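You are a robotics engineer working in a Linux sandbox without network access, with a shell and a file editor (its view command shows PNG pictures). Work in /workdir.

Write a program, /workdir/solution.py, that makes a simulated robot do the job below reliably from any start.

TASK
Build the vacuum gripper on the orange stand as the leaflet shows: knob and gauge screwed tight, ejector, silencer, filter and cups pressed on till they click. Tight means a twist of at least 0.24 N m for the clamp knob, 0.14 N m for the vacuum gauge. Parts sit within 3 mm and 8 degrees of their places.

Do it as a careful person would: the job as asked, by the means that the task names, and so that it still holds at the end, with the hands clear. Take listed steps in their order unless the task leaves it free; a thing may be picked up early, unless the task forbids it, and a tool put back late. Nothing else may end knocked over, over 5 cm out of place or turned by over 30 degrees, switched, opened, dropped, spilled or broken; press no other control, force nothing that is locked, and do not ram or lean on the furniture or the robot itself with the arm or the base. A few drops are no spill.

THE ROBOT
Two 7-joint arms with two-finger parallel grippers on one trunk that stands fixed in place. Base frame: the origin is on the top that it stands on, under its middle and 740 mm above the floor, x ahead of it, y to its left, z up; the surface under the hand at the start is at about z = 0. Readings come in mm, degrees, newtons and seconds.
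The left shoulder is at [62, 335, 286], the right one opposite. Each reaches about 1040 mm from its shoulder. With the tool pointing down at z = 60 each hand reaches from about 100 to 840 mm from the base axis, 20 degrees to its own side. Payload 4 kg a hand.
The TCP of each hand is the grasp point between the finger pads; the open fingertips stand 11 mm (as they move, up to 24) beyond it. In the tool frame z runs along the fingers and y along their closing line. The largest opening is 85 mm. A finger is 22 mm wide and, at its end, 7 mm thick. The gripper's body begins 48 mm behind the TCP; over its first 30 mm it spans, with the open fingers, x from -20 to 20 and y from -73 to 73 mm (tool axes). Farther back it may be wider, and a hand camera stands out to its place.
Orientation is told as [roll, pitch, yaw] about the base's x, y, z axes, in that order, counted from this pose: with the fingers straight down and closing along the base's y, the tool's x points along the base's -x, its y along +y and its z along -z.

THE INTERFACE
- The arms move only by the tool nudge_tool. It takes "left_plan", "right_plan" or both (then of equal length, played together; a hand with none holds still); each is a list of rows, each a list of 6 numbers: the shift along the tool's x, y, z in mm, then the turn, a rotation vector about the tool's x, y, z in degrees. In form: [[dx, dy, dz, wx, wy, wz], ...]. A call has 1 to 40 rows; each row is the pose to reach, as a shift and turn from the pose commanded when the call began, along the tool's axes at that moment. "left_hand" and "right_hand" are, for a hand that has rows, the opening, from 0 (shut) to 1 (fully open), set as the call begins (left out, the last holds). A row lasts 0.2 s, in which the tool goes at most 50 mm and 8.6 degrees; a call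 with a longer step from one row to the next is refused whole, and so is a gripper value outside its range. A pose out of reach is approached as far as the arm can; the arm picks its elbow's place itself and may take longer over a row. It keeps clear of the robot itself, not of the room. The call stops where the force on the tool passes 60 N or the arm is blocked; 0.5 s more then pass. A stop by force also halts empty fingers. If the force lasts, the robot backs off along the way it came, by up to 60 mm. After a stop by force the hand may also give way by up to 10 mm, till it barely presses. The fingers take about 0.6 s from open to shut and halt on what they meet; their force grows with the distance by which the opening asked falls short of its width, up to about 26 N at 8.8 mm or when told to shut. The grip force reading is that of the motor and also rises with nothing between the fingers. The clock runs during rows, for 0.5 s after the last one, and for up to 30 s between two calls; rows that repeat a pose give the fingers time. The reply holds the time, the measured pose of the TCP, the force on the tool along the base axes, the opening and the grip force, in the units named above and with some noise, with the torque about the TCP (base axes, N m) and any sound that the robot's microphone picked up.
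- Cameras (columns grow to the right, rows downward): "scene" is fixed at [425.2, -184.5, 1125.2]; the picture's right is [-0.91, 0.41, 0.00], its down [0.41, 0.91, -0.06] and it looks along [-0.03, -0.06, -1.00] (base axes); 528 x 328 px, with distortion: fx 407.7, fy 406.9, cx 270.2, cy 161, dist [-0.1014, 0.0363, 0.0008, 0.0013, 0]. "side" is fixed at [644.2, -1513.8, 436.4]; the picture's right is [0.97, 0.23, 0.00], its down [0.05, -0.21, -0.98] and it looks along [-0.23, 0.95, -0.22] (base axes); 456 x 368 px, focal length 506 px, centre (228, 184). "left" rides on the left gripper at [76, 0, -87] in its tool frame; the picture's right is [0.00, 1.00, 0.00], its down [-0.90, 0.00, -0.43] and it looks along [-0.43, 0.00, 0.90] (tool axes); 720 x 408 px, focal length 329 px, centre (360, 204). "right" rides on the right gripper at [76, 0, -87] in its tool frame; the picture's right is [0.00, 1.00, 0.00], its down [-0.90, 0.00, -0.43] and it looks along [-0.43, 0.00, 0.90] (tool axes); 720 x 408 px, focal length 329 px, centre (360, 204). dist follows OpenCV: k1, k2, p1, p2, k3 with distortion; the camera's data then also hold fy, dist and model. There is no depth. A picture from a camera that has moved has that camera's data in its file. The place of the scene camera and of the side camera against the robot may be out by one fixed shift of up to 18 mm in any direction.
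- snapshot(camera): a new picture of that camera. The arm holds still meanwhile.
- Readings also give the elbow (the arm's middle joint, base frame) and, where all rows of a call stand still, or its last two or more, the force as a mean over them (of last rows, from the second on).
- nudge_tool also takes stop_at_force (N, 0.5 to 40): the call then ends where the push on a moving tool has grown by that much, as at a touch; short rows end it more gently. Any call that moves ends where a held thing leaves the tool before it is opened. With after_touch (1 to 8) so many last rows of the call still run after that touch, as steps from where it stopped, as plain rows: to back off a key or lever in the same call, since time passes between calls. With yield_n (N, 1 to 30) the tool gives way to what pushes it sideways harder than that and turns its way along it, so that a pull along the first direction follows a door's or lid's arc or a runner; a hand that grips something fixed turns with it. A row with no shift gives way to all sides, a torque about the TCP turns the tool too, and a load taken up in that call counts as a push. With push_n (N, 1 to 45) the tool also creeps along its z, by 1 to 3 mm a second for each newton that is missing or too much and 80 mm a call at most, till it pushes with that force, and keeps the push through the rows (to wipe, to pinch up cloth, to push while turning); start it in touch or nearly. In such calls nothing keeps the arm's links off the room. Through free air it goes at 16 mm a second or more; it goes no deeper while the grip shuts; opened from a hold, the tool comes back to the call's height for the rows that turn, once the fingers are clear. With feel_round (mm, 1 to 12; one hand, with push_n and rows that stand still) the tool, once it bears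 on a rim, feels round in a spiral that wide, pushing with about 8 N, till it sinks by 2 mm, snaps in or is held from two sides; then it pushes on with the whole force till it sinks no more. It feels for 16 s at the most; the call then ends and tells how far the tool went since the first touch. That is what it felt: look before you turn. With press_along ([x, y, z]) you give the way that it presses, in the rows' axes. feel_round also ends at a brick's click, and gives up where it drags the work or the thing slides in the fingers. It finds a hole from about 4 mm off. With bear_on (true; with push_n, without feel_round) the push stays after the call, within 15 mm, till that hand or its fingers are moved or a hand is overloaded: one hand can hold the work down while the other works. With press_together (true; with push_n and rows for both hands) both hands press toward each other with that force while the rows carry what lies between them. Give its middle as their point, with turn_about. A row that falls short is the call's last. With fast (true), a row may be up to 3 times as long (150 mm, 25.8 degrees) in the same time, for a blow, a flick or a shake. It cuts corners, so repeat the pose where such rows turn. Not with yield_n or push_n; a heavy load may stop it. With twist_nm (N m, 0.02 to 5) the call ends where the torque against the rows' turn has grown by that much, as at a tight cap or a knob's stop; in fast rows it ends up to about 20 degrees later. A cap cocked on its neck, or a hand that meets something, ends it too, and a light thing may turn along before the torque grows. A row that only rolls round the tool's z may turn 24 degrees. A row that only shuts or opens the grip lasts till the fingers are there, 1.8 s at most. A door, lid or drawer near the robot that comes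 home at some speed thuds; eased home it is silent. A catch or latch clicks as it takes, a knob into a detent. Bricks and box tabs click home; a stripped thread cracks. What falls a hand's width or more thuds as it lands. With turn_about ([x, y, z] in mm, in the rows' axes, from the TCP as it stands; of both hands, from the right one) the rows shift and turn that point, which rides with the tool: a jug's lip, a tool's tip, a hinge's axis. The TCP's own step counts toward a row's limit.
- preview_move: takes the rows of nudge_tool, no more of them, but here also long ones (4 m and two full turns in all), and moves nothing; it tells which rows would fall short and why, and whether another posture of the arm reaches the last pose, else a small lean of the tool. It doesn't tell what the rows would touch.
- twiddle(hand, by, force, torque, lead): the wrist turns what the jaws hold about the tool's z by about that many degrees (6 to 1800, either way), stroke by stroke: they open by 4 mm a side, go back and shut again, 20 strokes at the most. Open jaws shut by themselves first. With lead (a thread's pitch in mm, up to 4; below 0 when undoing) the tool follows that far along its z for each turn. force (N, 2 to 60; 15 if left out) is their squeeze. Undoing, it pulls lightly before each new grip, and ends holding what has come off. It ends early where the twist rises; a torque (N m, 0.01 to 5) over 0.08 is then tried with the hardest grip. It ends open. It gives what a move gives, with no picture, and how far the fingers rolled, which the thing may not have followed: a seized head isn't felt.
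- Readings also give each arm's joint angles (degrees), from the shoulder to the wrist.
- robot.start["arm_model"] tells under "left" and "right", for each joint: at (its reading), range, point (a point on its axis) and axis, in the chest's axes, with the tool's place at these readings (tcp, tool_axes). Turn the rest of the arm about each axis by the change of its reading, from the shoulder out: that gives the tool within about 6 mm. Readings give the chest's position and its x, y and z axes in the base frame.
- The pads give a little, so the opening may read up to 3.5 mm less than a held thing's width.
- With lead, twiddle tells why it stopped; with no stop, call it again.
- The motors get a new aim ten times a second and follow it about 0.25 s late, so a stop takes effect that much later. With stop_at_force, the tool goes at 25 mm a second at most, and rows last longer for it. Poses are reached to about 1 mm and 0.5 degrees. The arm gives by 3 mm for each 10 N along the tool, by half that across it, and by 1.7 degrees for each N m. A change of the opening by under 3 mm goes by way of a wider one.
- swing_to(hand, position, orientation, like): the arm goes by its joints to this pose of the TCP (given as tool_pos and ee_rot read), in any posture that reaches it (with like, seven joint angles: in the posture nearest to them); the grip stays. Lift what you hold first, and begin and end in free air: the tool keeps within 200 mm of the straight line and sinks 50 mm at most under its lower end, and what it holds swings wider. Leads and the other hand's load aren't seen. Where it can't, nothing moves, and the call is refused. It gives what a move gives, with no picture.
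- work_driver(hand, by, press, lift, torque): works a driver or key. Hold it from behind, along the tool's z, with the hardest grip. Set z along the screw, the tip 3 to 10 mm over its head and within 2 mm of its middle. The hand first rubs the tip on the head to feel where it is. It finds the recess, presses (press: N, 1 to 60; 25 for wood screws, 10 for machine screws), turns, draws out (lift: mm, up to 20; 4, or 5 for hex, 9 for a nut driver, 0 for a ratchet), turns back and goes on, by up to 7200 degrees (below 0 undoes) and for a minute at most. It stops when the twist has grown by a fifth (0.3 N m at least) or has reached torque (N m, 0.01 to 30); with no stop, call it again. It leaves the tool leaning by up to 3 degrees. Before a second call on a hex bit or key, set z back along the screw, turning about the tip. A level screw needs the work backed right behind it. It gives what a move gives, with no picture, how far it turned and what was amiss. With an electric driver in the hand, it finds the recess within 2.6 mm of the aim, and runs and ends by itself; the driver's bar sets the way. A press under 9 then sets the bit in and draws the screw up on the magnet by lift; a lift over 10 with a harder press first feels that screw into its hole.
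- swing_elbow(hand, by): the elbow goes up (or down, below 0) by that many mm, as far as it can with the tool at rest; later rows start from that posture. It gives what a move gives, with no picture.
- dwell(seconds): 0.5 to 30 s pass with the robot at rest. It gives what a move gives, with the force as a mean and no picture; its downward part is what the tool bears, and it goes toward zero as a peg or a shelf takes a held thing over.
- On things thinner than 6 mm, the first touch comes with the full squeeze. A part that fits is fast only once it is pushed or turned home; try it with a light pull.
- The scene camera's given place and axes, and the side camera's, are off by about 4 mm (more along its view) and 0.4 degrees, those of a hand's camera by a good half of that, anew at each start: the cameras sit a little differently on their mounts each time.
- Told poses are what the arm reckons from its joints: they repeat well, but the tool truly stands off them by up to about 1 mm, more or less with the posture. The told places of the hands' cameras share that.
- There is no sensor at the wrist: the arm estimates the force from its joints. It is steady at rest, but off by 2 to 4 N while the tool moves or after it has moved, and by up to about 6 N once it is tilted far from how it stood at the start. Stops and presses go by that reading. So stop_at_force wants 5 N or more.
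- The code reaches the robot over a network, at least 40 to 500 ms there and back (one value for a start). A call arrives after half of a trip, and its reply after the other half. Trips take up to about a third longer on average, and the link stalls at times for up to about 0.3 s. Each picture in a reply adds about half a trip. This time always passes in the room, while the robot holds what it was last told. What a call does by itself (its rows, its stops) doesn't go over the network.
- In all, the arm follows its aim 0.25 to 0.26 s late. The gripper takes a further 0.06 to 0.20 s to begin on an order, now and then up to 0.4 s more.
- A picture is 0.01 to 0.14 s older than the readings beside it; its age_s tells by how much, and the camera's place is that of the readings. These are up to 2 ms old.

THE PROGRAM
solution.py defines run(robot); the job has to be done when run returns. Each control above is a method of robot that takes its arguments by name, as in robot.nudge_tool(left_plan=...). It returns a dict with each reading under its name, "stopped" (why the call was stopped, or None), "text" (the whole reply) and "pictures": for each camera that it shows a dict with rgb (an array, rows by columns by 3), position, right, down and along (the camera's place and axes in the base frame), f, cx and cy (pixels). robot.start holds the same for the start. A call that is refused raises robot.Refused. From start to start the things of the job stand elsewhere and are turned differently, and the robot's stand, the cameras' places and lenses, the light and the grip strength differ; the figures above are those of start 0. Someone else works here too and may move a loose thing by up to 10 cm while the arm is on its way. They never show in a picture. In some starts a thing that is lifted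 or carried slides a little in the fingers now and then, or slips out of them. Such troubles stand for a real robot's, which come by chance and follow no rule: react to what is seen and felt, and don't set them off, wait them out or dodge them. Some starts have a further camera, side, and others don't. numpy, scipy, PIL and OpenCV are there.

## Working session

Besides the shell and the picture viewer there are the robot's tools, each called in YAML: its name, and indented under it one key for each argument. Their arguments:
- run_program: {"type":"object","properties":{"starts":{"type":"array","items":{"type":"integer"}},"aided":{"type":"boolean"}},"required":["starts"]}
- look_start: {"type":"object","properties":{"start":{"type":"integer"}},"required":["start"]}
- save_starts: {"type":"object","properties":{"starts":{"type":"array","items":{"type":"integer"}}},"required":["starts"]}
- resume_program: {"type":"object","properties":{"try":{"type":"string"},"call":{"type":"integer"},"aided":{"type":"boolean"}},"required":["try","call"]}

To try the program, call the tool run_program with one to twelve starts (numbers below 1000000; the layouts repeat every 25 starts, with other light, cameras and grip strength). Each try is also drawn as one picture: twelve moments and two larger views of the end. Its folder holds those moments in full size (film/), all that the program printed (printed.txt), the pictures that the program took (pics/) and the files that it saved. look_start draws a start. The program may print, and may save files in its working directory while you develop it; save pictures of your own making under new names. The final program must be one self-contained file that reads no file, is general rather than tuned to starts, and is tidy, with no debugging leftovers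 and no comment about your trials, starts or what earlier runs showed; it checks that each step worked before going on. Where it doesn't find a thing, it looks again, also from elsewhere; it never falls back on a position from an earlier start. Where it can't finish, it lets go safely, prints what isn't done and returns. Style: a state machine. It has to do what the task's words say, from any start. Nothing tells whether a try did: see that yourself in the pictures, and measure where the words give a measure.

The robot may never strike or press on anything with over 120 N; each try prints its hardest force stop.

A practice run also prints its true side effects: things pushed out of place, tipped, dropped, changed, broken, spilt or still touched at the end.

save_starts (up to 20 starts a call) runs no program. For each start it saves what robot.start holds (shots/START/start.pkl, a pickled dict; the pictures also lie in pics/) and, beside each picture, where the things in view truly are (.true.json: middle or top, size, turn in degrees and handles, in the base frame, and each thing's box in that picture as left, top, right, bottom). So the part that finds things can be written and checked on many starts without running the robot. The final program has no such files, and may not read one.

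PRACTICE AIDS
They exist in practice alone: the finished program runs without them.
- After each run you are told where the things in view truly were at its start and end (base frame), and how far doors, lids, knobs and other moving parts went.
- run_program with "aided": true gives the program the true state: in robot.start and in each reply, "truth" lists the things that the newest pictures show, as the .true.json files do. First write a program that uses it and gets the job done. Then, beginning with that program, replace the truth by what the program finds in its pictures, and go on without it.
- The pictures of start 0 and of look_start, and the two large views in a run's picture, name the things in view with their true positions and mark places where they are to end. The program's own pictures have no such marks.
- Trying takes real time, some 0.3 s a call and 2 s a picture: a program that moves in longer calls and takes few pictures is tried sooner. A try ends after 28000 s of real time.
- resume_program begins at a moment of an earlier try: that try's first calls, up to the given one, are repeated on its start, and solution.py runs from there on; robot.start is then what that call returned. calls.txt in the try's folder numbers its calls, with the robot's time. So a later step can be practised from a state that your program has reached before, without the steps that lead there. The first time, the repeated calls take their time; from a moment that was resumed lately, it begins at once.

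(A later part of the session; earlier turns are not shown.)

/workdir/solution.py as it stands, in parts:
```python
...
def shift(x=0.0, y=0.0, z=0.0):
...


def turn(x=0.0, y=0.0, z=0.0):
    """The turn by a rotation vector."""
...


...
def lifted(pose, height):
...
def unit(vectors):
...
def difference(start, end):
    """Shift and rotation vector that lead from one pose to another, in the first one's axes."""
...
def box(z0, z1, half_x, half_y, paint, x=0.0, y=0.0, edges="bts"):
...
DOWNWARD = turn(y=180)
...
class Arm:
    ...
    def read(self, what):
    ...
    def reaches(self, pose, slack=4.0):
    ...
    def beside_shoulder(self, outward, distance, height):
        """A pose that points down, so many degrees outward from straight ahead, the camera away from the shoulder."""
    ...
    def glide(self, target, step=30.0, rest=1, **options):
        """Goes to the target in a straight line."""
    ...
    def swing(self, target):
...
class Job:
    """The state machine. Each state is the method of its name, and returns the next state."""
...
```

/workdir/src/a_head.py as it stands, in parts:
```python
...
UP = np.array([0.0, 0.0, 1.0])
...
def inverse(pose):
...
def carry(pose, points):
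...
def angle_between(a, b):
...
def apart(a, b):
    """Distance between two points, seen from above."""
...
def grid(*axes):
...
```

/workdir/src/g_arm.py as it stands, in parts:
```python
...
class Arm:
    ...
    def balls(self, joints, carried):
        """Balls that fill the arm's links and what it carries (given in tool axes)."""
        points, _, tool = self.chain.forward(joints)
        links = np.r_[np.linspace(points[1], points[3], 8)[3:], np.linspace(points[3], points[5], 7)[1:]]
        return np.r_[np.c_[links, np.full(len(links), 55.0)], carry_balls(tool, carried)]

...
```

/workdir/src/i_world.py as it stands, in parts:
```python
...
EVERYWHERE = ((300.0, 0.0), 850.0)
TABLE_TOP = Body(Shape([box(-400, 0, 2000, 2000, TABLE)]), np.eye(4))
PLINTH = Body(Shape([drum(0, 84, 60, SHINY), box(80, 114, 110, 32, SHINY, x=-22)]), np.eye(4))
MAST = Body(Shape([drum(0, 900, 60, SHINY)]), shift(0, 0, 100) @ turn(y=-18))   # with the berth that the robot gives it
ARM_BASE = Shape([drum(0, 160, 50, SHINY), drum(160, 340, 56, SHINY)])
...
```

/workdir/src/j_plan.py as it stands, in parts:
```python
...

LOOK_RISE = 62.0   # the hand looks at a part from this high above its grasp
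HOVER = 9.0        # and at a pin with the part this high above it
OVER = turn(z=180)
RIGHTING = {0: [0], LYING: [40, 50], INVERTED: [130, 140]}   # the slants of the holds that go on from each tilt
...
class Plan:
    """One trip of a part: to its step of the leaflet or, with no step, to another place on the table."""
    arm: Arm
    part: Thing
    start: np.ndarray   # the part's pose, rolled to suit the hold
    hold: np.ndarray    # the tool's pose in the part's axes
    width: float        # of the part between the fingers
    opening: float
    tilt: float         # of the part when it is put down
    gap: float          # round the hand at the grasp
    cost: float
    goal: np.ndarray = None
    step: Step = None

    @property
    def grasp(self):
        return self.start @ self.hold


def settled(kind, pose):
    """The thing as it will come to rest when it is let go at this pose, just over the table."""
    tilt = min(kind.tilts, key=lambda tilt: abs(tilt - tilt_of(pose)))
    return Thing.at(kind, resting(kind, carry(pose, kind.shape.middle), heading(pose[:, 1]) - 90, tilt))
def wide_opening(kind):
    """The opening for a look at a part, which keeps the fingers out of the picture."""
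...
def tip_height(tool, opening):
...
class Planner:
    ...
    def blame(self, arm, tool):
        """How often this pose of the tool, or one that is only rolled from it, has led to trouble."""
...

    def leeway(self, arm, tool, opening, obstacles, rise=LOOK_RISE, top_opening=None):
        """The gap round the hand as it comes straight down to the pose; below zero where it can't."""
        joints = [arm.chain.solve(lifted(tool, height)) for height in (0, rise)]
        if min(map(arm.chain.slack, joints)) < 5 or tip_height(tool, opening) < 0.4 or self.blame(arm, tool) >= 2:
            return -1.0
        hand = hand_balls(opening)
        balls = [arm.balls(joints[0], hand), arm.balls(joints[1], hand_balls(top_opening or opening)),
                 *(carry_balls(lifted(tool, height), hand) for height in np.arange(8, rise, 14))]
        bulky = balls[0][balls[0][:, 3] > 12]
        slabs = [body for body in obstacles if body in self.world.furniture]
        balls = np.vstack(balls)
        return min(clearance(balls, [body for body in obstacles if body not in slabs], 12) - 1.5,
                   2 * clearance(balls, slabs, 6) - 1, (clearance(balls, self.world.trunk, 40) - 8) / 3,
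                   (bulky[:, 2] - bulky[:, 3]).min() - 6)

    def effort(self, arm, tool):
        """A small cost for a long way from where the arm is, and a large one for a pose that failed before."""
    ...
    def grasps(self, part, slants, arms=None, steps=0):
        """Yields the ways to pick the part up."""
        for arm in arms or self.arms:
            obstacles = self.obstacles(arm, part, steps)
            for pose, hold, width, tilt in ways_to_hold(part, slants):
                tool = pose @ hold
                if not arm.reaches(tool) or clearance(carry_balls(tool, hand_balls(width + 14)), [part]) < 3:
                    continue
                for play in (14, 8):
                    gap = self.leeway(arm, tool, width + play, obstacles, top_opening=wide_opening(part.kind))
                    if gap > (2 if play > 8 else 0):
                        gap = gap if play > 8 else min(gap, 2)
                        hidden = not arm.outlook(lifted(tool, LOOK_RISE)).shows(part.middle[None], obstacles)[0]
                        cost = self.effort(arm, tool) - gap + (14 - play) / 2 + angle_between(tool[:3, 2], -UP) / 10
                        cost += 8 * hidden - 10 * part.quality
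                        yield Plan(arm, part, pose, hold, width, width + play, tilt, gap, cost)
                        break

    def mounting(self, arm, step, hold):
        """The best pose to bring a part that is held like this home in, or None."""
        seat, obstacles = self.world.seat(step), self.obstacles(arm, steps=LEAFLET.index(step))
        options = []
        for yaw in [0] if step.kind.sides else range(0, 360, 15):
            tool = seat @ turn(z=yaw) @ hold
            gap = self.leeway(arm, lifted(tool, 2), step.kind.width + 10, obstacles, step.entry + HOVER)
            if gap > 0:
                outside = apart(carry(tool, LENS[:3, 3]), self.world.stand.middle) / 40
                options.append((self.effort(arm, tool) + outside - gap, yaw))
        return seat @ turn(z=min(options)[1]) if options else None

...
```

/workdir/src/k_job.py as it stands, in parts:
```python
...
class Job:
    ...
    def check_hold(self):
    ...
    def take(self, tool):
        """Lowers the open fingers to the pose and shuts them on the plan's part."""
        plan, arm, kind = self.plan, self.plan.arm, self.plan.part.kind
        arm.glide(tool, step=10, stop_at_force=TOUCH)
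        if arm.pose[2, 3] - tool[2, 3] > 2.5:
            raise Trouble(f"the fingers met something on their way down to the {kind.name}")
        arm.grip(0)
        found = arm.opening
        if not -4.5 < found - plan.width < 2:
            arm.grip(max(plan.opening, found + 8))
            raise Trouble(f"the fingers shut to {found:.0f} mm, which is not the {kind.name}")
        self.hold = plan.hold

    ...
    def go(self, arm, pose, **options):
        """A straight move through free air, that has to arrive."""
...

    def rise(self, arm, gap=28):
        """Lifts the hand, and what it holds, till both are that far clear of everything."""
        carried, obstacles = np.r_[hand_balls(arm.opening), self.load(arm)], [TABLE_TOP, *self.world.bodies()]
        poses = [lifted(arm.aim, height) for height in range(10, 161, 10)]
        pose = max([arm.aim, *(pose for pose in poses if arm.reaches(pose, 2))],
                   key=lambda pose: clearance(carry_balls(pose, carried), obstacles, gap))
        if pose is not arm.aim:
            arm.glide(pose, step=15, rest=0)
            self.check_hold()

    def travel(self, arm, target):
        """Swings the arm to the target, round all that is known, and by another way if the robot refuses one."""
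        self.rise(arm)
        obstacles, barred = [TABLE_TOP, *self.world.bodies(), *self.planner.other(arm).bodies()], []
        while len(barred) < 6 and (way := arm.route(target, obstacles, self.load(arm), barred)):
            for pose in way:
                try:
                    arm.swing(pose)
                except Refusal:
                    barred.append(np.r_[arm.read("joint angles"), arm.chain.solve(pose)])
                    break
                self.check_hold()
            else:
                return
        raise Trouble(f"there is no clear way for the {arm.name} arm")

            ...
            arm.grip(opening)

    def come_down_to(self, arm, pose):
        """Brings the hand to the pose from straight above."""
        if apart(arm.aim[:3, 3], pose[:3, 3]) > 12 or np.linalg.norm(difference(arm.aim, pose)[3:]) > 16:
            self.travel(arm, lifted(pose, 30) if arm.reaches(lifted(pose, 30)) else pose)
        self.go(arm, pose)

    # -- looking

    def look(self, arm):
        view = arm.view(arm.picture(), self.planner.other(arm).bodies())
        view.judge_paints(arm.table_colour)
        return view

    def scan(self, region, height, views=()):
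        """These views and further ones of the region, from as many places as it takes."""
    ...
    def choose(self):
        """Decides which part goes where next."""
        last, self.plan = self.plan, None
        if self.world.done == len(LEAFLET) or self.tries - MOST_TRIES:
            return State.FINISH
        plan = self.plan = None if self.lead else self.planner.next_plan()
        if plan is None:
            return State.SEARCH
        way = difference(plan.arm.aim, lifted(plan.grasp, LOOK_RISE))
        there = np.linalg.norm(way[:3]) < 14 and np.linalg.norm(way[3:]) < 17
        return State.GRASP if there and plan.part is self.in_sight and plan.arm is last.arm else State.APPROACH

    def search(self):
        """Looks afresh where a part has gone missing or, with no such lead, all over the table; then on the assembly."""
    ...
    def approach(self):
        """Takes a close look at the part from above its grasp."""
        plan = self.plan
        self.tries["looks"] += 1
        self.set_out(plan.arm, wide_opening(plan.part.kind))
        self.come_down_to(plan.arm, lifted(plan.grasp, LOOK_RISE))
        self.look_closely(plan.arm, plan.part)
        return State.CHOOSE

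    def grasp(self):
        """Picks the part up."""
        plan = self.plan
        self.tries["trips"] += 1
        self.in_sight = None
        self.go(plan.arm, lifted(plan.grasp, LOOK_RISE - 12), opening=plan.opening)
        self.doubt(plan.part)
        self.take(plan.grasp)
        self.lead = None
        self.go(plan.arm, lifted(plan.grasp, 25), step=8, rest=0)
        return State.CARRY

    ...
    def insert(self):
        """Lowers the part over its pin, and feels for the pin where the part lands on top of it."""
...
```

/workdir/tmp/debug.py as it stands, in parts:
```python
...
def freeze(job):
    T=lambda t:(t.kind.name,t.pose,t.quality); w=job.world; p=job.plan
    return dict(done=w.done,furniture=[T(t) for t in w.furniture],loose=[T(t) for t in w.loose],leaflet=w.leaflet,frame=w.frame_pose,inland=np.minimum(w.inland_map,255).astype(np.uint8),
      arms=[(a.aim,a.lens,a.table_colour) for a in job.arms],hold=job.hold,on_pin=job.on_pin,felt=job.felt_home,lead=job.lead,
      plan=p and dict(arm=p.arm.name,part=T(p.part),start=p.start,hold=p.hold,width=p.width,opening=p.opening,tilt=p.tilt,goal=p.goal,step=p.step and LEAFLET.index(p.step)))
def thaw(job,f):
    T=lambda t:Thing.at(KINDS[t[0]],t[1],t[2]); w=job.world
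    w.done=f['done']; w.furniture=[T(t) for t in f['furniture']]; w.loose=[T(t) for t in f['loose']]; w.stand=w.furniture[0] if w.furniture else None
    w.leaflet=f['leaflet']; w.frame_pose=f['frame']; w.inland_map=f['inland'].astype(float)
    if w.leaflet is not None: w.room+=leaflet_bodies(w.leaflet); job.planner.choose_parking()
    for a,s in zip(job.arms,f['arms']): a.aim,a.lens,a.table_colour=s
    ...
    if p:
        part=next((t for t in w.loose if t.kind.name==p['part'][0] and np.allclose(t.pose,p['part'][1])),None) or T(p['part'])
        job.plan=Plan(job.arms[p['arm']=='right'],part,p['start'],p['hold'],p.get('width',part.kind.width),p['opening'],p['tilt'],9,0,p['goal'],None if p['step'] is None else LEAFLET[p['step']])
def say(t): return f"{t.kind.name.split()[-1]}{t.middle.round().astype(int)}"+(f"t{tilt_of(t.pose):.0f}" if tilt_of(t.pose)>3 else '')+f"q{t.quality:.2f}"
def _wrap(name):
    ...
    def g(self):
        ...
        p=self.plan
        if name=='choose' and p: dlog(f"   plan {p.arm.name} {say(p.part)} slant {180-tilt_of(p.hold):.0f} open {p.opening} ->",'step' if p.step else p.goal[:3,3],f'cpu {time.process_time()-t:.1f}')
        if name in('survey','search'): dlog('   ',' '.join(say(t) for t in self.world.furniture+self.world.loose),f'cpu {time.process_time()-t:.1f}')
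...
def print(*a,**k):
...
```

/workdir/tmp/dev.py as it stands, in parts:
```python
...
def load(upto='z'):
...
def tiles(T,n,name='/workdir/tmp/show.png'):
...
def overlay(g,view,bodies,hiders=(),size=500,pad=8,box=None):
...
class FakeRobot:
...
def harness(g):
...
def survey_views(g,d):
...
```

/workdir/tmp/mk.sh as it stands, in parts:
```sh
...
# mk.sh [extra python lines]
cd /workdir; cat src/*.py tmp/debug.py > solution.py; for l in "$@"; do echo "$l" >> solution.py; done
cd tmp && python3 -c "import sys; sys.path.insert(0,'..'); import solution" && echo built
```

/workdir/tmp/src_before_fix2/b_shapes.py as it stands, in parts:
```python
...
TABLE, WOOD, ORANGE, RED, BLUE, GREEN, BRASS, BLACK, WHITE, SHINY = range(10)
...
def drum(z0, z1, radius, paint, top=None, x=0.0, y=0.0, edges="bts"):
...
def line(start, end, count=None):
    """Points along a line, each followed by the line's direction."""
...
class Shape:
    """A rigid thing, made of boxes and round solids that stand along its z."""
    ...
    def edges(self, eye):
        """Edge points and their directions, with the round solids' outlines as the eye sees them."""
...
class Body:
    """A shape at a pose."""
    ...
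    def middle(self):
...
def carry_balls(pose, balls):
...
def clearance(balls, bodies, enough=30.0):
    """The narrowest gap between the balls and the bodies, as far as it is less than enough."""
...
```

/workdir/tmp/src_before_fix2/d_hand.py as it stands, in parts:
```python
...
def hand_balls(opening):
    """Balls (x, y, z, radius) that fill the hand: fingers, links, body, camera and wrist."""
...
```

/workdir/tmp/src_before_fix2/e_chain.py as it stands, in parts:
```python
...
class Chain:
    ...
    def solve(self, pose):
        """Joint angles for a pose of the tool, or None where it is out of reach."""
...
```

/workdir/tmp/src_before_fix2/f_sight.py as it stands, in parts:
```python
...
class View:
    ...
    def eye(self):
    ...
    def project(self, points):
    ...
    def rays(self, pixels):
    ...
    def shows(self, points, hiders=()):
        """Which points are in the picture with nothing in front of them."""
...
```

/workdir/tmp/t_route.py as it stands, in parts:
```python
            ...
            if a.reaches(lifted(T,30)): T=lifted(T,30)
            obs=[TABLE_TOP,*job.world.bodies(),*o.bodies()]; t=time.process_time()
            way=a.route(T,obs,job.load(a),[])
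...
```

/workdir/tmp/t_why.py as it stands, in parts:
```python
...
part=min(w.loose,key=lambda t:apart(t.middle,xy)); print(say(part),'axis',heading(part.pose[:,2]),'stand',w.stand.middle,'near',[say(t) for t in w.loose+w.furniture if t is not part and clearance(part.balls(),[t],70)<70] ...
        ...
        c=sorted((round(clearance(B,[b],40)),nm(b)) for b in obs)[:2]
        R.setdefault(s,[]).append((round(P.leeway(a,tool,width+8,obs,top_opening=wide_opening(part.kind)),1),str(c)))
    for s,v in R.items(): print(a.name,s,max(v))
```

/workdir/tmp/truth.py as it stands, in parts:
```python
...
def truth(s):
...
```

View /workdir/runs/016_start324/film.png

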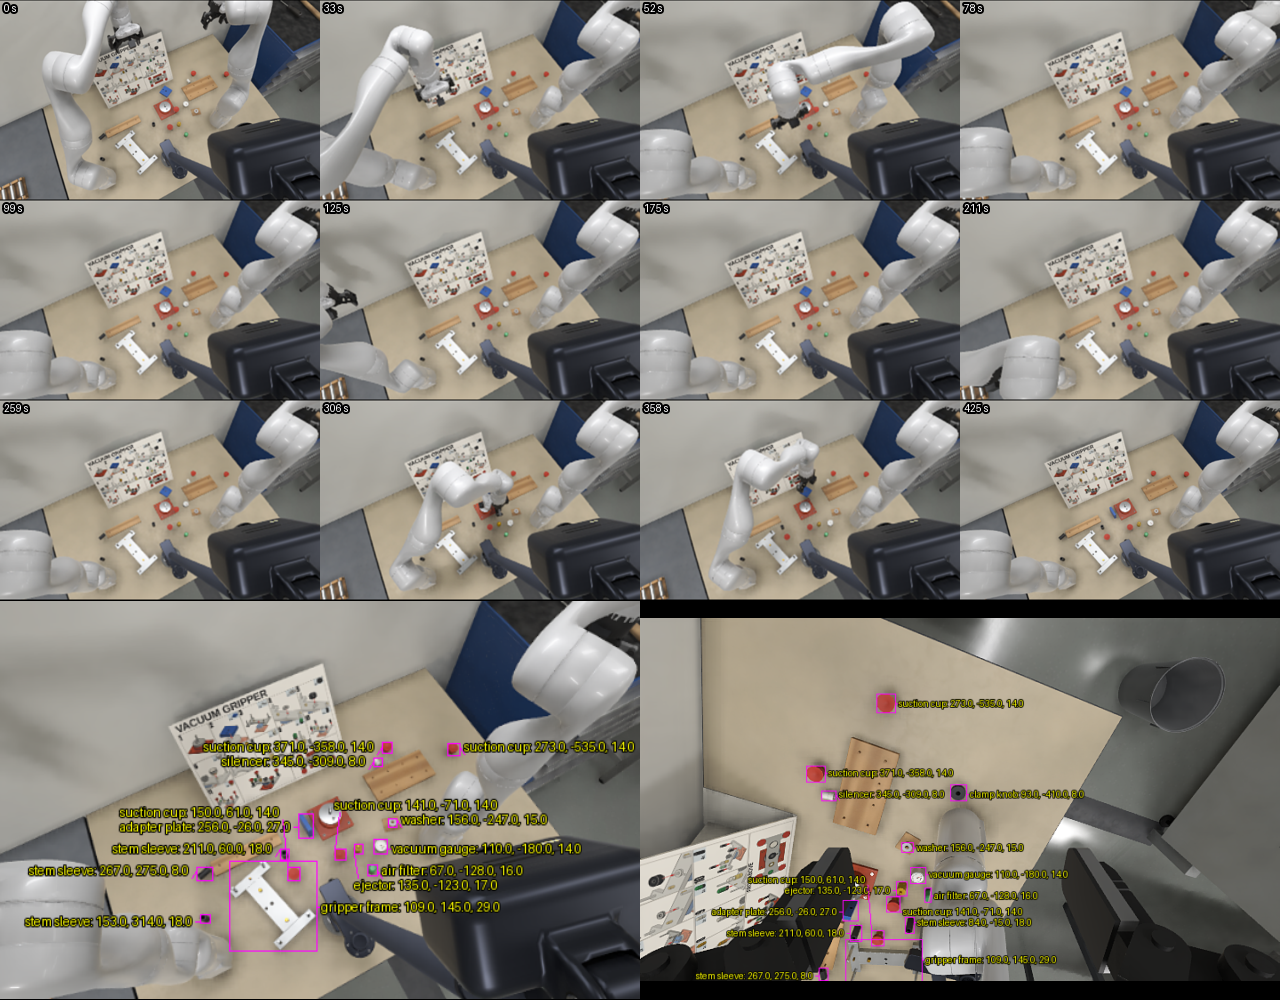

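```bash
cd /workdir; cat > tmp/t_pl.py <<'E'
from dev import *
exec(load('k')); g=globals(); harness(g)
T=[]
for d in ('016_start324','016_start313'):
    job,V=survey_views(g,d); C=[]
    for i,v in enumerate(V):
        P=carry(np.eye(4),grid((-60,88),(-32,32),(80,114)))
        if v.shows(np.array([[88,0,100.],[0,0,90],[60,0,0]])).sum()>=2: C.append((np.linalg.norm(v.eye-(40,0,100)),i))
    for _,i in sorted(C)[:3]:
        v=V[i]; thin=Body(Shape([drum(0,400,26,SHINY)]),MAST.pose)
        T.append(overlay(g,v,[PLINTH,thin],size=520,pad=25)); print(d,i,v.eye.round())
tiles(T,3)
E
OMP_NUM_THREADS=1 python3 tmp/t_pl.py
```

```text
016_start324 4 [205.  28. 384.]
016_start324 9 [182.  84. 390.]
016_start313 5 [204.  34. 383.]
016_start313 4 [ 204. -117.  384.]
```

View /workdir/tmp/show.png

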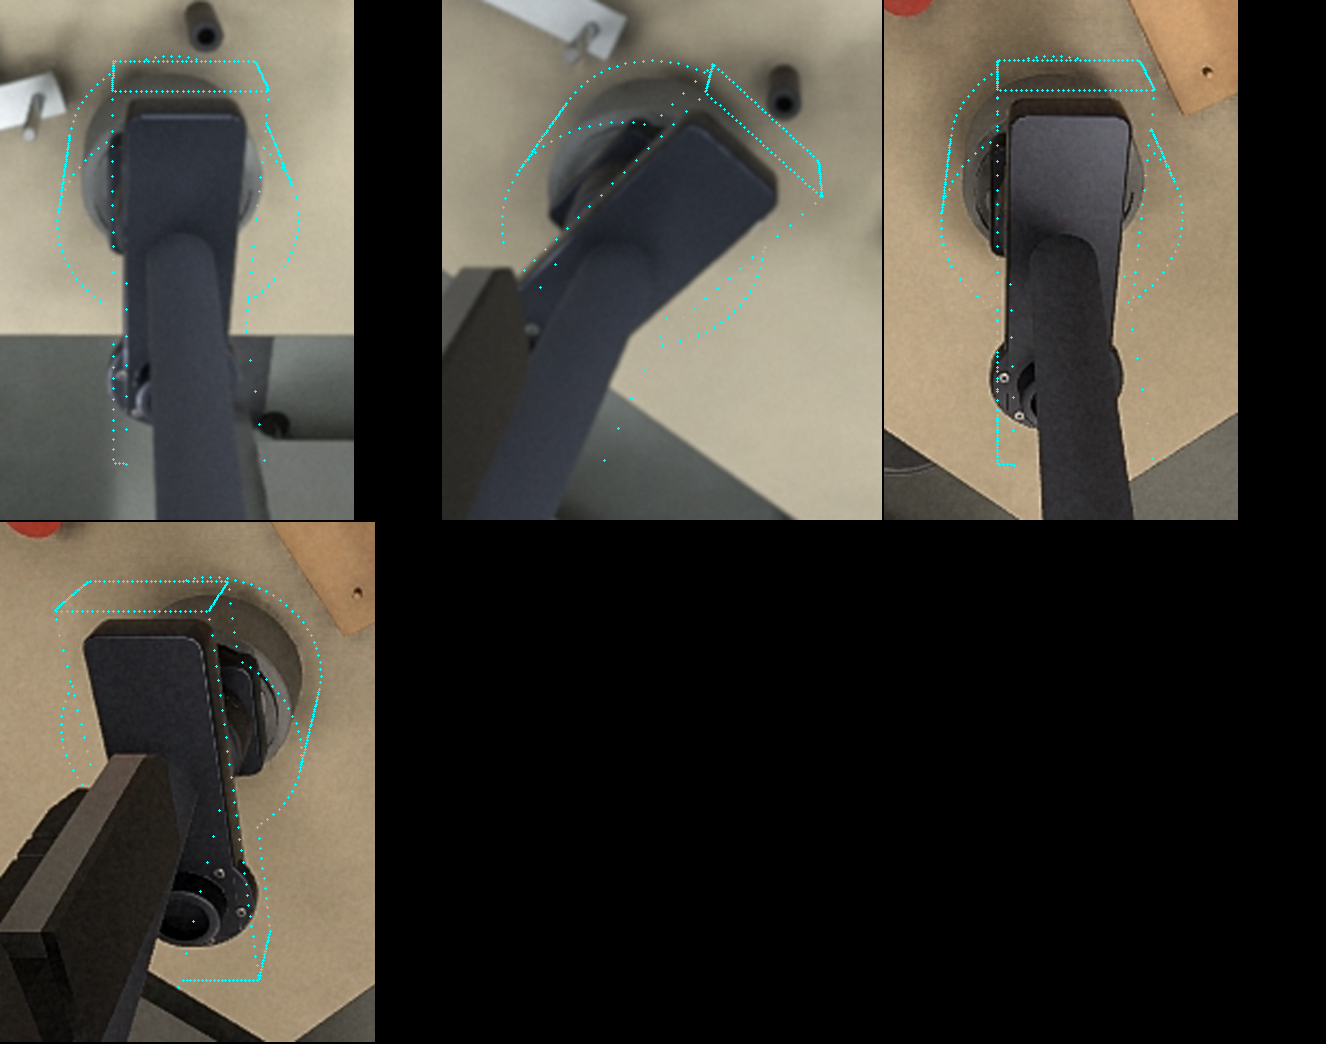

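```bash
cd /workdir; cat > tmp/t_pl2.py <<'E'
from dev import *
exec(load('k')); g=globals(); harness(g); np.set_printoptions(suppress=True,precision=1)
T=[]; 
J={d:survey_views(g,d)[1] for d in ('016_start324','016_start313')}
VV=[J['016_start324'][4],J['016_start324'][9],J['016_start313'][5],J['016_start313'][4]]
def box0(v):
    thin=Body(Shape([drum(0,400,26,SHINY)]),MAST.pose); P=[]
    for b in (PLINTH,thin): P.append(carry(b.pose,b.shape.edges(carry(inverse(b.pose),v.eye))[:,:3]))
    P=np.vstack(P); P=P[v.shows(P,[PLINTH,thin])]; uv=v.project(P); lo=np.maximum(uv.min(0).astype(int)-25,0); hi=uv.max(0).astype(int)+26
    return lo,520/max(v.rgb[lo[1]:hi[1],lo[0]:hi[0]].shape[:2])
def ray(i,p): lo,k=box0(VV[i]); return VV[i].eye,VV[i].rays((np.array(p)+.5)/k-.5+lo)
def tri(*obs):
    A=np.zeros((3,3)); b=np.zeros(3)
    for i,p in obs: e,r=ray(i,p); M=np.eye(3)-np.outer(r,r); A+=M; b+=M@e
    return np.linalg.solve(A,b)
def at(i,p,z): e,r=ray(i,p); return e+r*(z-e[2])/r[2]
print('corner+y',tri((2,(127,116)),(3,(83,115)),(0,(128,115)),(1,(250,121))))
print('corner-y',tri((2,(245,116)),(3,(200,115)),(0,(244,115)),(1,(340,200))))
print('front bottom',[at(2,(180,100),z) for z in (85,90,95,100)])
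print('base',at(2,(170,73),0),at(2,(78,180),0),at(2,(260,180),0),at(3,(302,165),0),at(3,(210,73),0),[at(2,(260,180),z) for z in (30,60)])
print('mast foot',at(2,(180,235),105),at(2,(148,260),105),at(2,(212,260),105))
E
OMP_NUM_THREADS=1 python3 tmp/t_pl2.py; python3 - <<'E'
import sys; sys.path.insert(0,'/workdir/tmp')
from truth import *
import math
for s in range(25):
    T=[t for t in truth(s) if math.hypot(*t['centre'][:2])<190]
    if T: print(s,[(t['name'],t['centre'][:2],t['tilt']) for t in T])
E
```

```text
corner+y [ 72.8  25.9 106.6]
corner-y [ 72.6 -24.4 106.1]
front bottom [array([70.4,  1.5, 85. ]), array([72.6,  2.1, 90. ]), array([74.9,  2.6, 95. ]), array([ 77.1,   3.2, 100. ])]
base [49.4 -1.2  0. ] [-21.5  53.1   0. ] [-21.7 -59.2   0. ] [-12.6 -47.8   0. ] [48.8  1.6  0. ] [array([ -4.1, -52. ,  30. ]), array([ 13.6, -44.7,  60. ])]
mast foot [ 10.5   0.8 105. ] [ -3.7  15.4 105. ] [ -3.8 -14.9 105. ]
0 [('gripper frame', [155.0, -92.0], 0)]
2 [('gripper frame', [166.0, -2.0], 0)]
4 [('gripper frame', [156.0, 61.0], 0)]
5 [('clamp knob', [129.0, -47.0], 0)]
6 [('washer', [109.0, -55.0], 0), ('stem sleeve', [18.0, 109.0], 0), ('stem sleeve', [135.0, 35.0], 0), ('silencer', [172.0, -62.0], 0), ('suction cup', [89.0, 117.0], 0)]
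8 [('ejector', [124.0, -33.0], 0)]
13 [('air filter', [32.0, -126.0], 90), ('suction cup', [108.0, 78.0], 0), ('suction cup', [167.0, -6.0], 0)]
14 [('suction cup', [86.0, -138.0], 0)]
16 [('vacuum gauge', [111.0, 57.0], 0), ('silencer', [71.0, -68.0], 0), ('air filter', [91.0, -110.0], 0), ('suction cup', [144.0, -18.0], 0), ('suction cup', [87.0, 124.0], 0)]
18 [('clamp knob', [81.0, 93.0], 0), ('vacuum gauge', [125.0, -68.0], 0), ('silencer', [157.0, 79.0], 0), ('suction cup', [22.0, -93.0], 0)]
20 [('gripper frame', [125.0, -120.0], 0)]
21 [('ejector', [162.0, -28.0], 0)]
22 [('suction cup', [170.0, -59.0], 0)]
23 [('clamp knob', [66.0, -156.0], 0)]
24 [('gripper frame', [109.0, 145.0], 0), ('stem sleeve', [84.0, -15.0], 0), ('ejector', [135.0, -123.0], 0), ('air filter', [67.0, -128.0], 0), ('suction cup', [141.0, -71.0], 0)]
```

```bash
cd /workdir; python3 - <<'E'
s=open('src/i_world.py').read()
s=s.replace('drum(0, 84, 60, SHINY), box(80, 114, 110, 32, SHINY, x=-22)','drum(0, 94, 50, SHINY), box(92, 107, 96, 27, SHINY, x=-22)')
open('src/i_world.py','w').write(s)
E
cat src/*.py > solution.py; cat >> solution.py <<'E'

import pickle
def run(robot):
    job=Job(robot); out=[]
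    for arm in job.arms:
        arm.glide(lifted(arm.aim, max(350 - arm.aim[2, 3], 0)), rest=0, opening=40)
        offset = arm.aim[:2, 3] - arm.chain.shoulder[:2]
        arm.glide(shift(*unit(offset) * 300 - offset) @ arm.aim, step=45)
    L,R=job.arms
    R.swing(R.beside_shoulder(10,260,480)); L.swing(shift(270,100,300)@DOWNWARD)
    def probe(a,b,tag):
        if not L.reaches(a): return
        P=[shift(*(b[:3,3]-a[:3,3])*t)@a for t in np.linspace(0,1,38)]
        rows=[difference(L.aim,p).tolist() for p in [lifted(a,max(250-a[2,3],0)),*P]]
        try: r=robot.preview_move(left_plan=rows)
        except robot.Refused as e: print(tag,'refused',e); return
        out.append((tag,P,r['text']))
        if len(out)<4: print(tag,r['text'][:900])
    for z in (30,120,250):
      for bearing in (0,40,90,-40,-80):
        for slant in (0,40):
          for roll in (0,90,180,270):
            o=turn(z=bearing)@turn(y=slant)@turn(z=roll)@DOWNWARD
            c=shift(-max(z+100-105,0)*0.32*0,0,z)
            probe(c@shift(*carry(turn(z=bearing),(200,0,0)))@o,c@shift(*carry(turn(z=bearing),(15,0,0)))@o,(z,bearing,slant,roll))
    pickle.dump((robot.start,out),open('out.pkl','wb'))
E
```

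```text
(no output)
```

run_program:
  starts: [8]
  aided: true

```text
start 8: the program ran to its end; ended at 24 s after 78 calls; force stops 0; side effects: none; picture: runs/019_start8/film.png
truly, at the start (base frame, mm): adapter plate middle [200.0, -378.0, 6.0], turned -121.0 degrees; gripper frame middle [166.0, 146.0, 29.0], turned 40.0 degrees; stem sleeve middle [210.0, -99.0, 18.0], turned 132.0 degrees; stem sleeve middle [575.0, 216.0, 18.0], turned 134.0 degrees; stem sleeve middle [339.0, 322.0, 18.0], turned 23.0 degrees; stem sleeve middle [270.0, -183.0, 26.0], turned 171.0 degrees; clamp knob middle [178.0, -172.0, 8.0], turned -2.0 degrees; vacuum gauge middle [311.0, -253.0, 14.0], turned -176.0 degrees; ejector middle [124.0, -33.0, 17.0], turned 128.0 degrees; silencer middle [412.0, -95.0, 12.0], turned 179.0 degrees; air filter middle [397.0, -267.0, 16.0], turned -66.0 degrees; suction cup middle [97.0, -241.0, 14.0], turned -49.0 degrees; suction cup middle [456.0, -562.0, 14.0], turned 71.0 degrees; suction cup middle [322.0, -318.0, 23.0], turned -147.0 degrees; suction cup middle [202.0, -456.0, 14.0], turned 129.0 degrees; leaflet middle [548.0, -87.0, 133.0], turned -90.0 degrees
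truly, at the end (base frame, mm): adapter plate middle [200.0, -378.0, 6.0], turned -121.0 degrees; gripper frame middle [166.0, 146.0, 29.0], turned 40.0 degrees; washer middle [207.0, -283.0, 15.0], turned -61.0 degrees; stem sleeve middle [210.0, -99.0, 18.0], turned 132.0 degrees; stem sleeve middle [575.0, 216.0, 18.0], turned 134.0 degrees; stem sleeve middle [339.0, 322.0, 18.0], turned 23.0 degrees; stem sleeve middle [270.0, -183.0, 26.0], turned 171.0 degrees; clamp knob middle [178.0, -172.0, 8.0], turned -2.0 degrees; vacuum gauge middle [311.0, -253.0, 14.0], turned -176.0 degrees; ejector middle [124.0, -33.0, 17.0], turned 128.0 degrees; silencer middle [412.0, -95.0, 12.0], turned 179.0 degrees; air filter middle [397.0, -267.0, 16.0], turned -66.0 degrees; suction cup middle [97.0, -241.0, 14.0], turned -49.0 degrees; suction cup middle [322.0, -318.0, 23.0], turned -147.0 degrees; suction cup middle [202.0, -456.0, 14.0], turned 129.0 degrees; sleeve board middle [364.0, 140.0, 9.0], turned -90.0 degrees
(30, 0, 0, 0) left hand would fall short: row 22, 23, 24, 25, 26, 27, 28, 29, 30, 31, 32, 33, 34, 35, 36, 37, 38, 39 (row 22: the arm would meet the robot's body; short by 8.0 mm and 0.0 degrees; no clear posture reaches the last pose from here)
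(30, 0, 0, 90) left hand would fall short: row 24, 25, 26, 27, 28, 29, 30, 31, 32, 33, 34, 35, 36, 37, 38, 39 (row 24: the arm would meet the robot's body; short by 7.0 mm and 0.0 degrees; no clear posture reaches the last pose from here)
(30, 0, 0, 180) left hand would fall short: row 29, 30, 31, 32, 33, 34, 35, 36, 37, 38, 39 (row 29: the arm would meet the robot's body; short by 4.0 mm and 0.0 degrees; no clear posture reaches the last pose from here)
```

```bash
cd /workdir; cat > tmp/t_self.py <<'E'
from dev import *
import re
exec(load('k')); g=globals(); np.set_printoptions(suppress=True,precision=0)
st,out=pickle.load(open('/workdir/runs/019_start8/out.pkl','rb')); job=Job(FakeRobot(st)); a=job.arms[0]
thin=Body(Shape([drum(0,900,15,SHINY)]),MAST.pose); H=hand_balls(40)
for tag,P,t in out:
    m=re.search(r'row (\d+): ([^;]*); short by ([\d.]+)',t)
    if not m: print(tag,'ok'); continue
    i=int(m.group(1))-2
    if i<1 or 'body' not in m.group(2): print(tag,i,m.group(2)[:40]); continue
    p=P[i-1]; J=a.chain.solve(p)
    if J is None: continue
    B=a.balls(J,H); n=len(B)-len(H); c=lambda b,o:round(clearance(b,[o],199))
    print(tag,f'r{apart(p[:3,3],(0,0)):.0f} hand: plinth',c(B[n:],PLINTH),'mast',c(B[n:],thin),' links: mast',c(B[:n],thin))
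E
OMP_NUM_THREADS=1 python3 tmp/t_self.py | tr -d '(),' | column -c 200
```

```text
bash: column: command not found
```

```bash
cd /workdir; OMP_NUM_THREADS=1 python3 tmp/t_self.py | tr -d '(),' | sed 's/hand: plinth/P/; s/ mast / M /; s/ links: mast/L/' | paste - - - 
```

```text
30 0 0 0 r105 P -4 M -11 L 104	30 0 0 90 r95 P -21 M 13 L 94	30 0 0 180 r70 P -26 M -10 L 71
30 0 0 270 r95 P -21 M 13 L 94	30 0 40 0 r65 P -1 M 40 L 199	30 0 40 90 r90 P 0 M 56 L 199
30 0 40 180 r65 P -1 M 66 L 199	30 0 40 270 r90 P 0 M 56 L 199	30 -40 0 0 r110 P -4 M -7 L 100
30 -40 0 90 r95 P -14 M 13 L 86	30 -40 0 180 r70 P -19 M -11 L 63	30 -40 0 270 r95 P -14 M 13 L 86
30 -40 40 0 r65 P -1 M 37 L 186	30 -40 40 90 r90 P 6 M 55 L 189	30 -40 40 180 r65 P -1 M 65 L 186
30 -40 40 270 -1 joint 6 7 at its end 1 is at the shoul	30 -80 0 0 r115 P -3 M -6 L 69	30 -80 0 90 r95 P -14 M 12 L 57
30 -80 0 180 -1 the arm would meet the other arm	30 -80 0 270 -1 joint 6 7 at its end 1 is at the shoul	120 0 0 0 r85 P 0 M -2 L 113
120 0 0 90 r65 P -9 M 10 L 94	120 0 0 180 r45 P -7 M -6 L 75	120 0 0 270 r65 P -9 M 10 L 94
120 0 40 0 r35 P -7 M 12 L 199	120 0 40 90 r50 P -11 M 6 L 199	120 0 40 180 r35 P -7 M 12 L 199
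120 0 40 270 r50 P -11 M 7 L 199	120 40 40 0 20 joint 4 at its end 1 is at the shoulder	120 40 40 90 16 joint 4 at its end 1 is at the shoulder
120 40 40 180 16 joint 4 7 at its end 1 is at the shoul	120 40 40 270 20 joint 4 at its end 1 is at the shoulder	120 -40 0 0 r90 P 5 M 1 L 107
120 -40 0 90 r70 P -7 M 13 L 89	120 -40 0 180 r50 P -9 M -1 L 72	120 -40 0 270 r70 P -6 M 13 L 89
120 -40 40 0 r30 P -10 M 8 L 197	120 -40 40 90 r50 P 0 M 6 L 199	120 -40 40 180 r30 P -10 M 8 L 197
120 -40 40 270 -1 joint 6 7 at its end 1 is at the shoul	120 -80 0 0 r95 P 38 M -1 L 75	120 -80 0 90 r80 P 6 M 14 L 68
120 -80 0 180 -1 the arm would meet the other arm	120 -80 0 270 -1 joint 6 7 at its end 1 is at the shoul	250 0 0 0 r50 P 121 M 5 L 120
250 0 0 90 r30 P 121 M 17 L 100	250 0 0 180 ok	250 0 0 270 r30 P 121 M 17 L 100
250 0 40 0 ok	250 0 40 90 ok	250 0 40 180 ok
250 0 40 270 ok	250 40 0 0 r35 P 121 M 10 L 99	250 40 0 90 r30 P 121 M 19 L 95
250 40 0 180 ok	250 40 0 270 r30 P 121 M 19 L 95	250 40 40 0 ok
250 40 40 90 r20 P 110 M 16 L 199	250 40 40 180 ok	250 40 40 270 r20 P 110 M 16 L 199
250 90 0 0 r35 P 121 M 10 L 76	250 90 0 90 r35 P 121 M 7 L 76	250 90 0 180 r35 P 121 M 10 L 76
250 90 0 270 r65 P 121 M 23 L 86	250 -40 0 0 r35 P 121 M 10 L 99	250 -40 0 90 r30 P 121 M 19 L 95
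250 -40 0 180 ok	250 -40 0 270 r30 P 121 M 19 L 95	250 -80 0 0 r25 P 121 M 9 L 78
250 -80 0 90 r50 P 121 M 22 L 88	250 -80 0 180 -1 the arm would meet the other arm	250 -80 0 270 -1 joint 6 7 at its end 1 is at the shoul
```

```bash
cd /workdir; python3 - <<'E'
s=open('src/i_world.py').read()
s=s.replace('drum(0, 900, 60, SHINY)','drum(0, 900, 35, SHINY)')
open('src/i_world.py','w').write(s)
s=open('src/g_arm.py').read()
s=s.replace('np.full(len(links), 55.0)','np.full(len(links), 75.0)').replace('''"""Balls that fill the arm's links and what it carries (given in tool axes)."""''','''"""Balls that amply fill the arm's links, and those of what it carries (given in tool axes)."""''')
open('src/g_arm.py','w').write(s)
E
export OMP_NUM_THREADS=1; python3 tmp/t_why.py 016_start324 84 -15; python3 tmp/t_why.py 016_start313 31 -125; python3 tmp/t_route.py 016 | cut -c1-170
```

```text
sleeve[ 84 -15  18]q0.81 axis -49.6772283405462 stand [252. -99.  40.] near ['cup[141 -70  13]q0.81']
left 0 (-13.4, "[(-12, 'plinth'), (-11, 'mast')]")
left 15 (-3.2, "[(-2, 'plinth'), (14, 'mast')]")
left 30 (-1.4, "[(4, 'plinth'), (26, 'stand[252 -99  40]q0.78')]")
left 40 (0.2, "[(8, 'plinth'), (20, 'cup[141 -70  13]q0.81')]")
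left 50 (0.3, "[(9, 'plinth'), (15, 'cup[141 -70  13]q0.81')]")
right 0 (-13.3, "[(-12, 'plinth'), (-11, 'mast')]")
right 15 (-3.2, "[(-2, 'plinth'), (14, 'mast')]")
right 30 (-1.4, "[(4, 'plinth'), (26, 'stand[252 -99  40]q0.78')]")
right 40 (0.2, "[(7, 'stand[252 -99  40]q0.78'), (8, 'plinth')]")
right 50 (-1.5, "[(0, 'sleeve[197   0  18]q0.68'), (4, 'plinth')]")
filter[  31 -125   10]t90q0.89 axis -158.24564202688654 stand [320. 105.  41.] near ['tray[136 -72   8]q0.81']
left 40 (-85.5, "[(-84, 'mast'), (8, 'tray[136 -72   8]q0.81')]")
left 50 (-63.7, "[(-62, 'mast'), (8, 'tray[136 -72   8]q0.81')]")
left 70 (-16.9, "[(-15, 'mast'), (4, 'tray[136 -72   8]q0.81')]")
left 90 (2.6, "[(7, 'tray[136 -72   8]q0.81'), (16, 'plinth')]")
left 110 (-18.7, "[(-17, 'other arm'), (5, 'tray[136 -72   8]q0.81')]")
left 130 (-3.3, "[(-2, 'other arm'), (4, 'tray[136 -72   8]q0.81')]")
left 140 (-2.2, "[(-1, 'other arm'), (5, 'tray[136 -72   8]q0.81')]")
right 40 (np.float64(-5.7), "[(9, 'tray[136 -72   8]q0.81'), (28, 'baseR')]")
right 50 (-99, 'slack3')
right 70 (-99, 'slack-6')
right 90 (-99, 'slack-6')
right 110 (-99, 'slack3')
right 130 (1.0, "[(4, 'tray[136 -72   8]q0.81'), (11, 'plinth')]")
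right 140 (-25.0, "[(-12, 'tray[136 -72   8]q0.81'), (9, 'plinth')]")
301 169 carry swing_to was r left [ 159. -298.   62.] -> [ 169. -216.  102.] mast 99 [([ 131., -120.,  130.])] cpu 0.3
301 172 carry swing_to was r left [ 159. -298.  130.] -> [ 167. -217.  102.] mast 61 [([ 140., -149.,  130.])] cpu 0.4
301 175 carry there is no cl left [ 159. -297.  330.] -> [ 166. -219.  102.] mast 51 [([131., -82., 130.])] cpu 0.4
301 234 approach there is no cl left [149. 574. 480.] -> [ 190. -380.   90.] mast 88 [([450., 108., 440.])] cpu 1.1
301 236 approach there is no cl left [149. 574. 480.] -> [ 190. -380.   90.] mast 88 None cpu 1.9
302 323 approach there is no cl left [148. 574. 480.] -> [ 214. -528.  117.] mast 99 [([383., 256., 170.]), ([ 198., -439.,  130.])] cpu 1.0
302 340 approach there is no cl left [149. 574. 480.] -> [ 212. -527.  117.] mast 99 [([384., 252., 170.]), ([ 196., -439.,  130.])] cpu 1.0
302 374 approach there is no cl left [149. 574. 480.] -> [ 207. -468.  117.] mast 99 [([388., 232., 130.]), ([ 426., -184.,  220.])] cpu 1.4
302 375 approach there is no cl right [ 149. -574.  480.] -> [ 211. -484.  119.] mast 99 [] cpu 0.0
302 413 approach there is no cl left [ 164. -254.   90.] -> [ 171. -261.  126.] mast 99 [([ 457., -108.,  220.])] cpu 0.5
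313 214 approach there is no cl left [149. 574. 480.] -> [  96. -237.  120.] mast 56 [([478., 344., 130.]), ([246., -11., 170.])] cpu 1.9
313 217 approach there is no cl right [ 227. -131.  480.] -> [  99. -234.  119.] mast 99 [] cpu 0.0
313 291 approach swing_to was r right [ 227. -131.  480.] -> [118. 181. 120.] mast -6 [([190.,  15., 170.])] cpu 0.2
313 302 carry there is no cl right [118. 182.  53.] -> [147. 177. 102.] mast 99 [([103., -82., 280.])] cpu 0.6
313 303 carry there is no cl right [119. 182.  63.] -> [167. 203. 102.] mast 81 [([ 86.,  88., 130.])] cpu 0.1
```

```bash
cd /workdir; cat > tmp/ed.py <<'E'
def sub(path, old, new, count=1):
    s=open(path).read()
    assert s.count(old)>=1, (path, old)
    assert count!=1 or s.count(old)==1, (path, old, s.count(old))
    open(path,'w').write(s.replace(old,new))
def between(path, a, b, new):
    s=open(path).read(); i=s.index(a); j=s.index(b,i) if b else len(s)
    open(path,'w').write(s[:i]+new+s[j:])
E
python3 - <<'E'
import sys; sys.path.insert(0,'tmp')
from ed import *
J='src/j_plan.py'; K='src/k_job.py'
sub(J,'''LOOK_RISE = 62.0   # the hand looks at a part from this high above its grasp
HOVER = 9.0        # and at a pin with the part this high above it
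''','''LOOK_RISE = 62.0   # the hand looks at a part from this far off its grasp
HOVER = 9.0        # and at a pin with the part this high above it
LIFT = 12.0        # a part is first lifted straight up by this much, off any peg
''')
sub(J,'''    width: float        # of the part between the fingers
''','''    back: np.ndarray    # the direction from which the hand comes
    width: float        # of the part between the fingers
''')
sub(J,'''        return self.start @ self.hold

''','''        return self.start @ self.hold

    def short_of_grasp(self, distance):
        return shift(*self.back * distance) @ self.grasp

''')
between(J,'    def leeway','        bulky =','''    def leeway(self, arm, tool, opening, obstacles, way=LOOK_RISE * UP, far_opening=None):
        """The gap round the hand as it comes to the pose from so far off; below zero where it can't."""
        joints = [arm.chain.solve(pose) for pose in (tool, shift(*way) @ tool)]
        if min(map(arm.chain.slack, joints)) < 5 or tip_height(tool, opening) < 0.4 or self.blame(arm, tool) >= 2:
            return -1.0
        hand = hand_balls(opening)
        balls = [arm.balls(joints[0], hand), arm.balls(joints[1], hand_balls(far_opening or opening)),
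                 *(carry_balls(shift(*offset) @ tool, hand) for offset in np.linspace(LIFT * UP, way, 4, endpoint=False))]
''')
between(J,'                for play in (14, 8):','    def mounting','''                lean, far_opening = angle_between(tool[:3, 2], -UP), wide_opening(part.kind)
                for play in (14, 8):
                    gap, back = self.leeway(arm, tool, width + play, obstacles, LOOK_RISE * UP, far_opening), UP
                    if gap < 6 and lean > 20:
                        aslant = self.leeway(arm, tool, width + play, obstacles, -LOOK_RISE * tool[:3, 2], far_opening)
                        gap, back = (aslant, -tool[:3, 2]) if aslant > gap + 0.5 else (gap, UP)
                    if gap > (2 if play > 8 else 0):
                        gap = gap if play > 8 else min(gap, 2)
                        outlook = arm.outlook(shift(*LOOK_RISE * back) @ tool)
                        cost = self.effort(arm, tool) - gap + (14 - play) / 2 + lean / 10 - 10 * part.quality
                        cost += 8 * (not outlook.shows(part.middle[None], obstacles)[0])
                        yield Plan(arm, part, pose, hold, back, width, width + play, tilt, gap, cost)
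                        break

''')
sub(J,'obstacles, step.entry + HOVER)','obstacles, (step.entry + HOVER) * UP)')
sub('src/i_world.py','TABLE_TOP = Body(Shape([box(-400, 0, 2000, 2000, TABLE)]), np.eye(4))','LITTER = Body(Shape([box(-400, 30, 2000, 2000, TABLE)]), np.eye(4))   # the table and what may lie on it unseen')
between(K,'    def rise','    def travel','''    def way_out(self, arm, pose, gap):
        """The nearest pose, straight up or back along the fingers, with the hand and its load that far clear of all."""
        hand, bodies = hand_balls(arm.opening), self.world.bodies()
        carried = np.r_[hand, self.load(arm)]
        least = clearance(carry_balls(pose, hand), bodies, 4) - 2
        poses = [pose]
        for back in (UP, -pose[:3, 2]):
            poses += itertools.takewhile(
                lambda pose: arm.reaches(pose, 2) and clearance(carry_balls(pose, hand), bodies) > least,
                (shift(*back * distance) @ pose for distance in range(10, 161, 10)))
        return max(poses, key=lambda pose: clearance(carry_balls(pose, carried), [LITTER, *bodies], gap))

    def rise(self, arm, gap=28):
        pose = self.way_out(arm, arm.aim, gap)
        if pose is not arm.aim:
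            arm.glide(pose, step=15, rest=0)
            self.check_hold()

''')
sub(K,'[TABLE_TOP, *self.world.bodies(), *self.planner','[LITTER, *self.world.bodies(), *self.planner')
between(K,'    def come_down_to','    # -- looking','''    def come_to(self, arm, pose):
        """Brings the hand to the pose, the last stretch in a straight line."""
        way = difference(arm.aim, pose)
        if apart(arm.aim[:3, 3], pose[:3, 3]) > 12 or np.linalg.norm(way[3:]) > 16:
            self.travel(arm, self.way_out(arm, pose, 40))
        self.go(arm, pose)

''')
sub(K,'come_down_to','come_to',0)
sub(K,'if arm.pose[2, 3] - tool[2, 3] > 2.5:','if np.linalg.norm(difference(arm.pose, tool)[:3]) > 2.8:')
sub(K,'met something on their way down to the','met something on their way to the')
sub(K,'"""Lowers the open fingers to the pose','"""Brings the open fingers to the pose')
sub(K,'way = difference(plan.arm.aim, lifted(plan.grasp, LOOK_RISE))','way = difference(plan.arm.aim, plan.short_of_grasp(LOOK_RISE))')
sub(K,'self.come_to(plan.arm, lifted(plan.grasp, LOOK_RISE))','self.come_to(plan.arm, plan.short_of_grasp(LOOK_RISE))')
sub(K,'self.go(plan.arm, lifted(plan.grasp, LOOK_RISE - 12), opening','self.go(plan.arm, plan.short_of_grasp(LOOK_RISE - 12), opening')
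sub(K,'self.go(plan.arm, lifted(plan.grasp, 25), step=8, rest=0)','self.go(plan.arm, lifted(plan.grasp, LIFT), step=6, rest=0)')
sub(K,'"""Takes a close look at the part from above its grasp."""','"""Takes a close look at the part from a little short of its grasp."""')
D='tmp/debug.py'
sub(D,"hold=p.hold,width=p.width","hold=p.hold,back=p.back,width=p.width")
sub(D,"p['hold'],p.get('width'","p['hold'],p.get('back',UP),p.get('width'")
sub(D,"open {p.opening} ->\"","open {p.opening} gap {p.gap:.0f}{'' if p.back[2]>.99 else ' aslant'} ->\"")
sub('tmp/t_route.py','TABLE_TOP','LITTER')
E
sed -i 's/top_opening=/far_opening=/' tmp/t_why.py; sed -i "s/tag=p.arm.name\[0\].upper()+p.part.kind.name.split()\[-1\]\[:4\]+.*/tag=p.arm.name[0].upper()+p.part.kind.name.split()[-1][:4]+('' if p.gap>4 else f'!{p.gap:.0f}!')+('' if p.back[2]>.99 else '\/')/" tmp/t_plan.py
tmp/mk.sh; grep -n "come_to\|def go" src/k_job.py;  timeout 560 env OMP_NUM_THREADS=1 python3 tmp/t_plan.py 014_start209 015 016 2>&1 | tail -20 | cut -c1-330
```

```text
built
132:    def go(self, arm, pose, **options):
189:    def come_to(self, arm, pose):
298:        self.come_to(plan.arm, plan.short_of_grasp(LOOK_RISE))
318:            self.come_to(arm, lifted(plan.goal @ self.hold, 45))
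325:            self.come_to(arm, aside)
328:        self.come_to(arm, self.over_seat(hover))
443:        self.come_to(plan.arm, lifted(tool, LOOK_RISE - 12))
209 cpu 116/27 (Lsile0) (Lcup0) (Lslee0) (Lejec130) Rplat Rfram Lwash Lknob (Lgaug30) Lgaug (Rejec50) Rejec Rsile (Rfilt50) Rfilt Rslee Lslee Lslee Lslee Rcup Rcup Rcup Lcup
200 cpu 78/30 (Lslee!3!0) (Lslee0) (Lfilt0) (Lcup0) Rplat Lfram Lwash Rknob Rgaug Rejec Lsile Lfilt Lslee Lslee Lslee (Lslee15) Lslee Lcup Rcup Rcup Rcup
205 cpu 102/29 (Rsile0) (Rslee0) (Rcup50) Lplat Rfram Lwash Lknob!4! Rgaug Rejec Lsile (Lfilt15) Lfilt Lslee Lslee Lslee Lslee Rcup Lcup Lcup (Lcup30) Lcup
207 cpu 100/45 (Lsile0) (Lcup0) (Rslee0) (Rslee0) Lplat Rfram Lwash Rknob Rgaug Lejec Lsile Rfilt Rslee Rslee Rslee (Lslee50) Lslee Lcup Rcup Rcup Rcup
209 cpu 148/39 (Lsile0) (Lcup0) (Lslee0) (Lejec130) Lplat Rfram Lwash Lknob (Lgaug30) Lgaug (Rejec50) Lejec Lsile (Rfilt50) Rfilt Rslee Lslee Lslee Lslee Rcup Rcup Rcup Lcup
301 cpu 82/22 (Lknob15) (Lwash50) (Lslee0) (Lcup0) (Rcup0) (Rplat0) Lplat Lfram Lwash Rknob Rgaug Rejec Rsile Rfilt Rslee Lslee Lslee Lslee Rcup Lcup Rcup Rcup
302 cpu 92/28 (Lwash15) (Lcup0) (Rgaug140) (Rcup0) Lplat Rfram Rwash Rknob (Rgaug40) Rgaug Rejec Rsile Rfilt Rslee Lslee Lslee Lslee Rcup Lcup Rcup (Rcup40) Rcup
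313 cpu 68/17 (Lsile0) (Lslee0) Rplat Lfram Rwash (Rknob15) Rknob Rgaug (Rejec40) Rejec Rsile (Rfilt!1!130) (Lfilt50) Rfilt Rslee Lslee Lslee Lslee Rcup Rcup Rcup (Rcup30) Rcup
324 cpu 98/23 (Lwash40) (Lsile90) (Lslee0) (Lgaug0) (Lcup0) (Lslee!3!/30) Rplat Rfram Lwash (Rknob40) Rknob Rgaug Lejec (Rsile40) Rsile Lfilt Rslee Lslee (Rslee30) Rslee (Rslee40) Rslee Rcup Lcup Rcup Rcup
```

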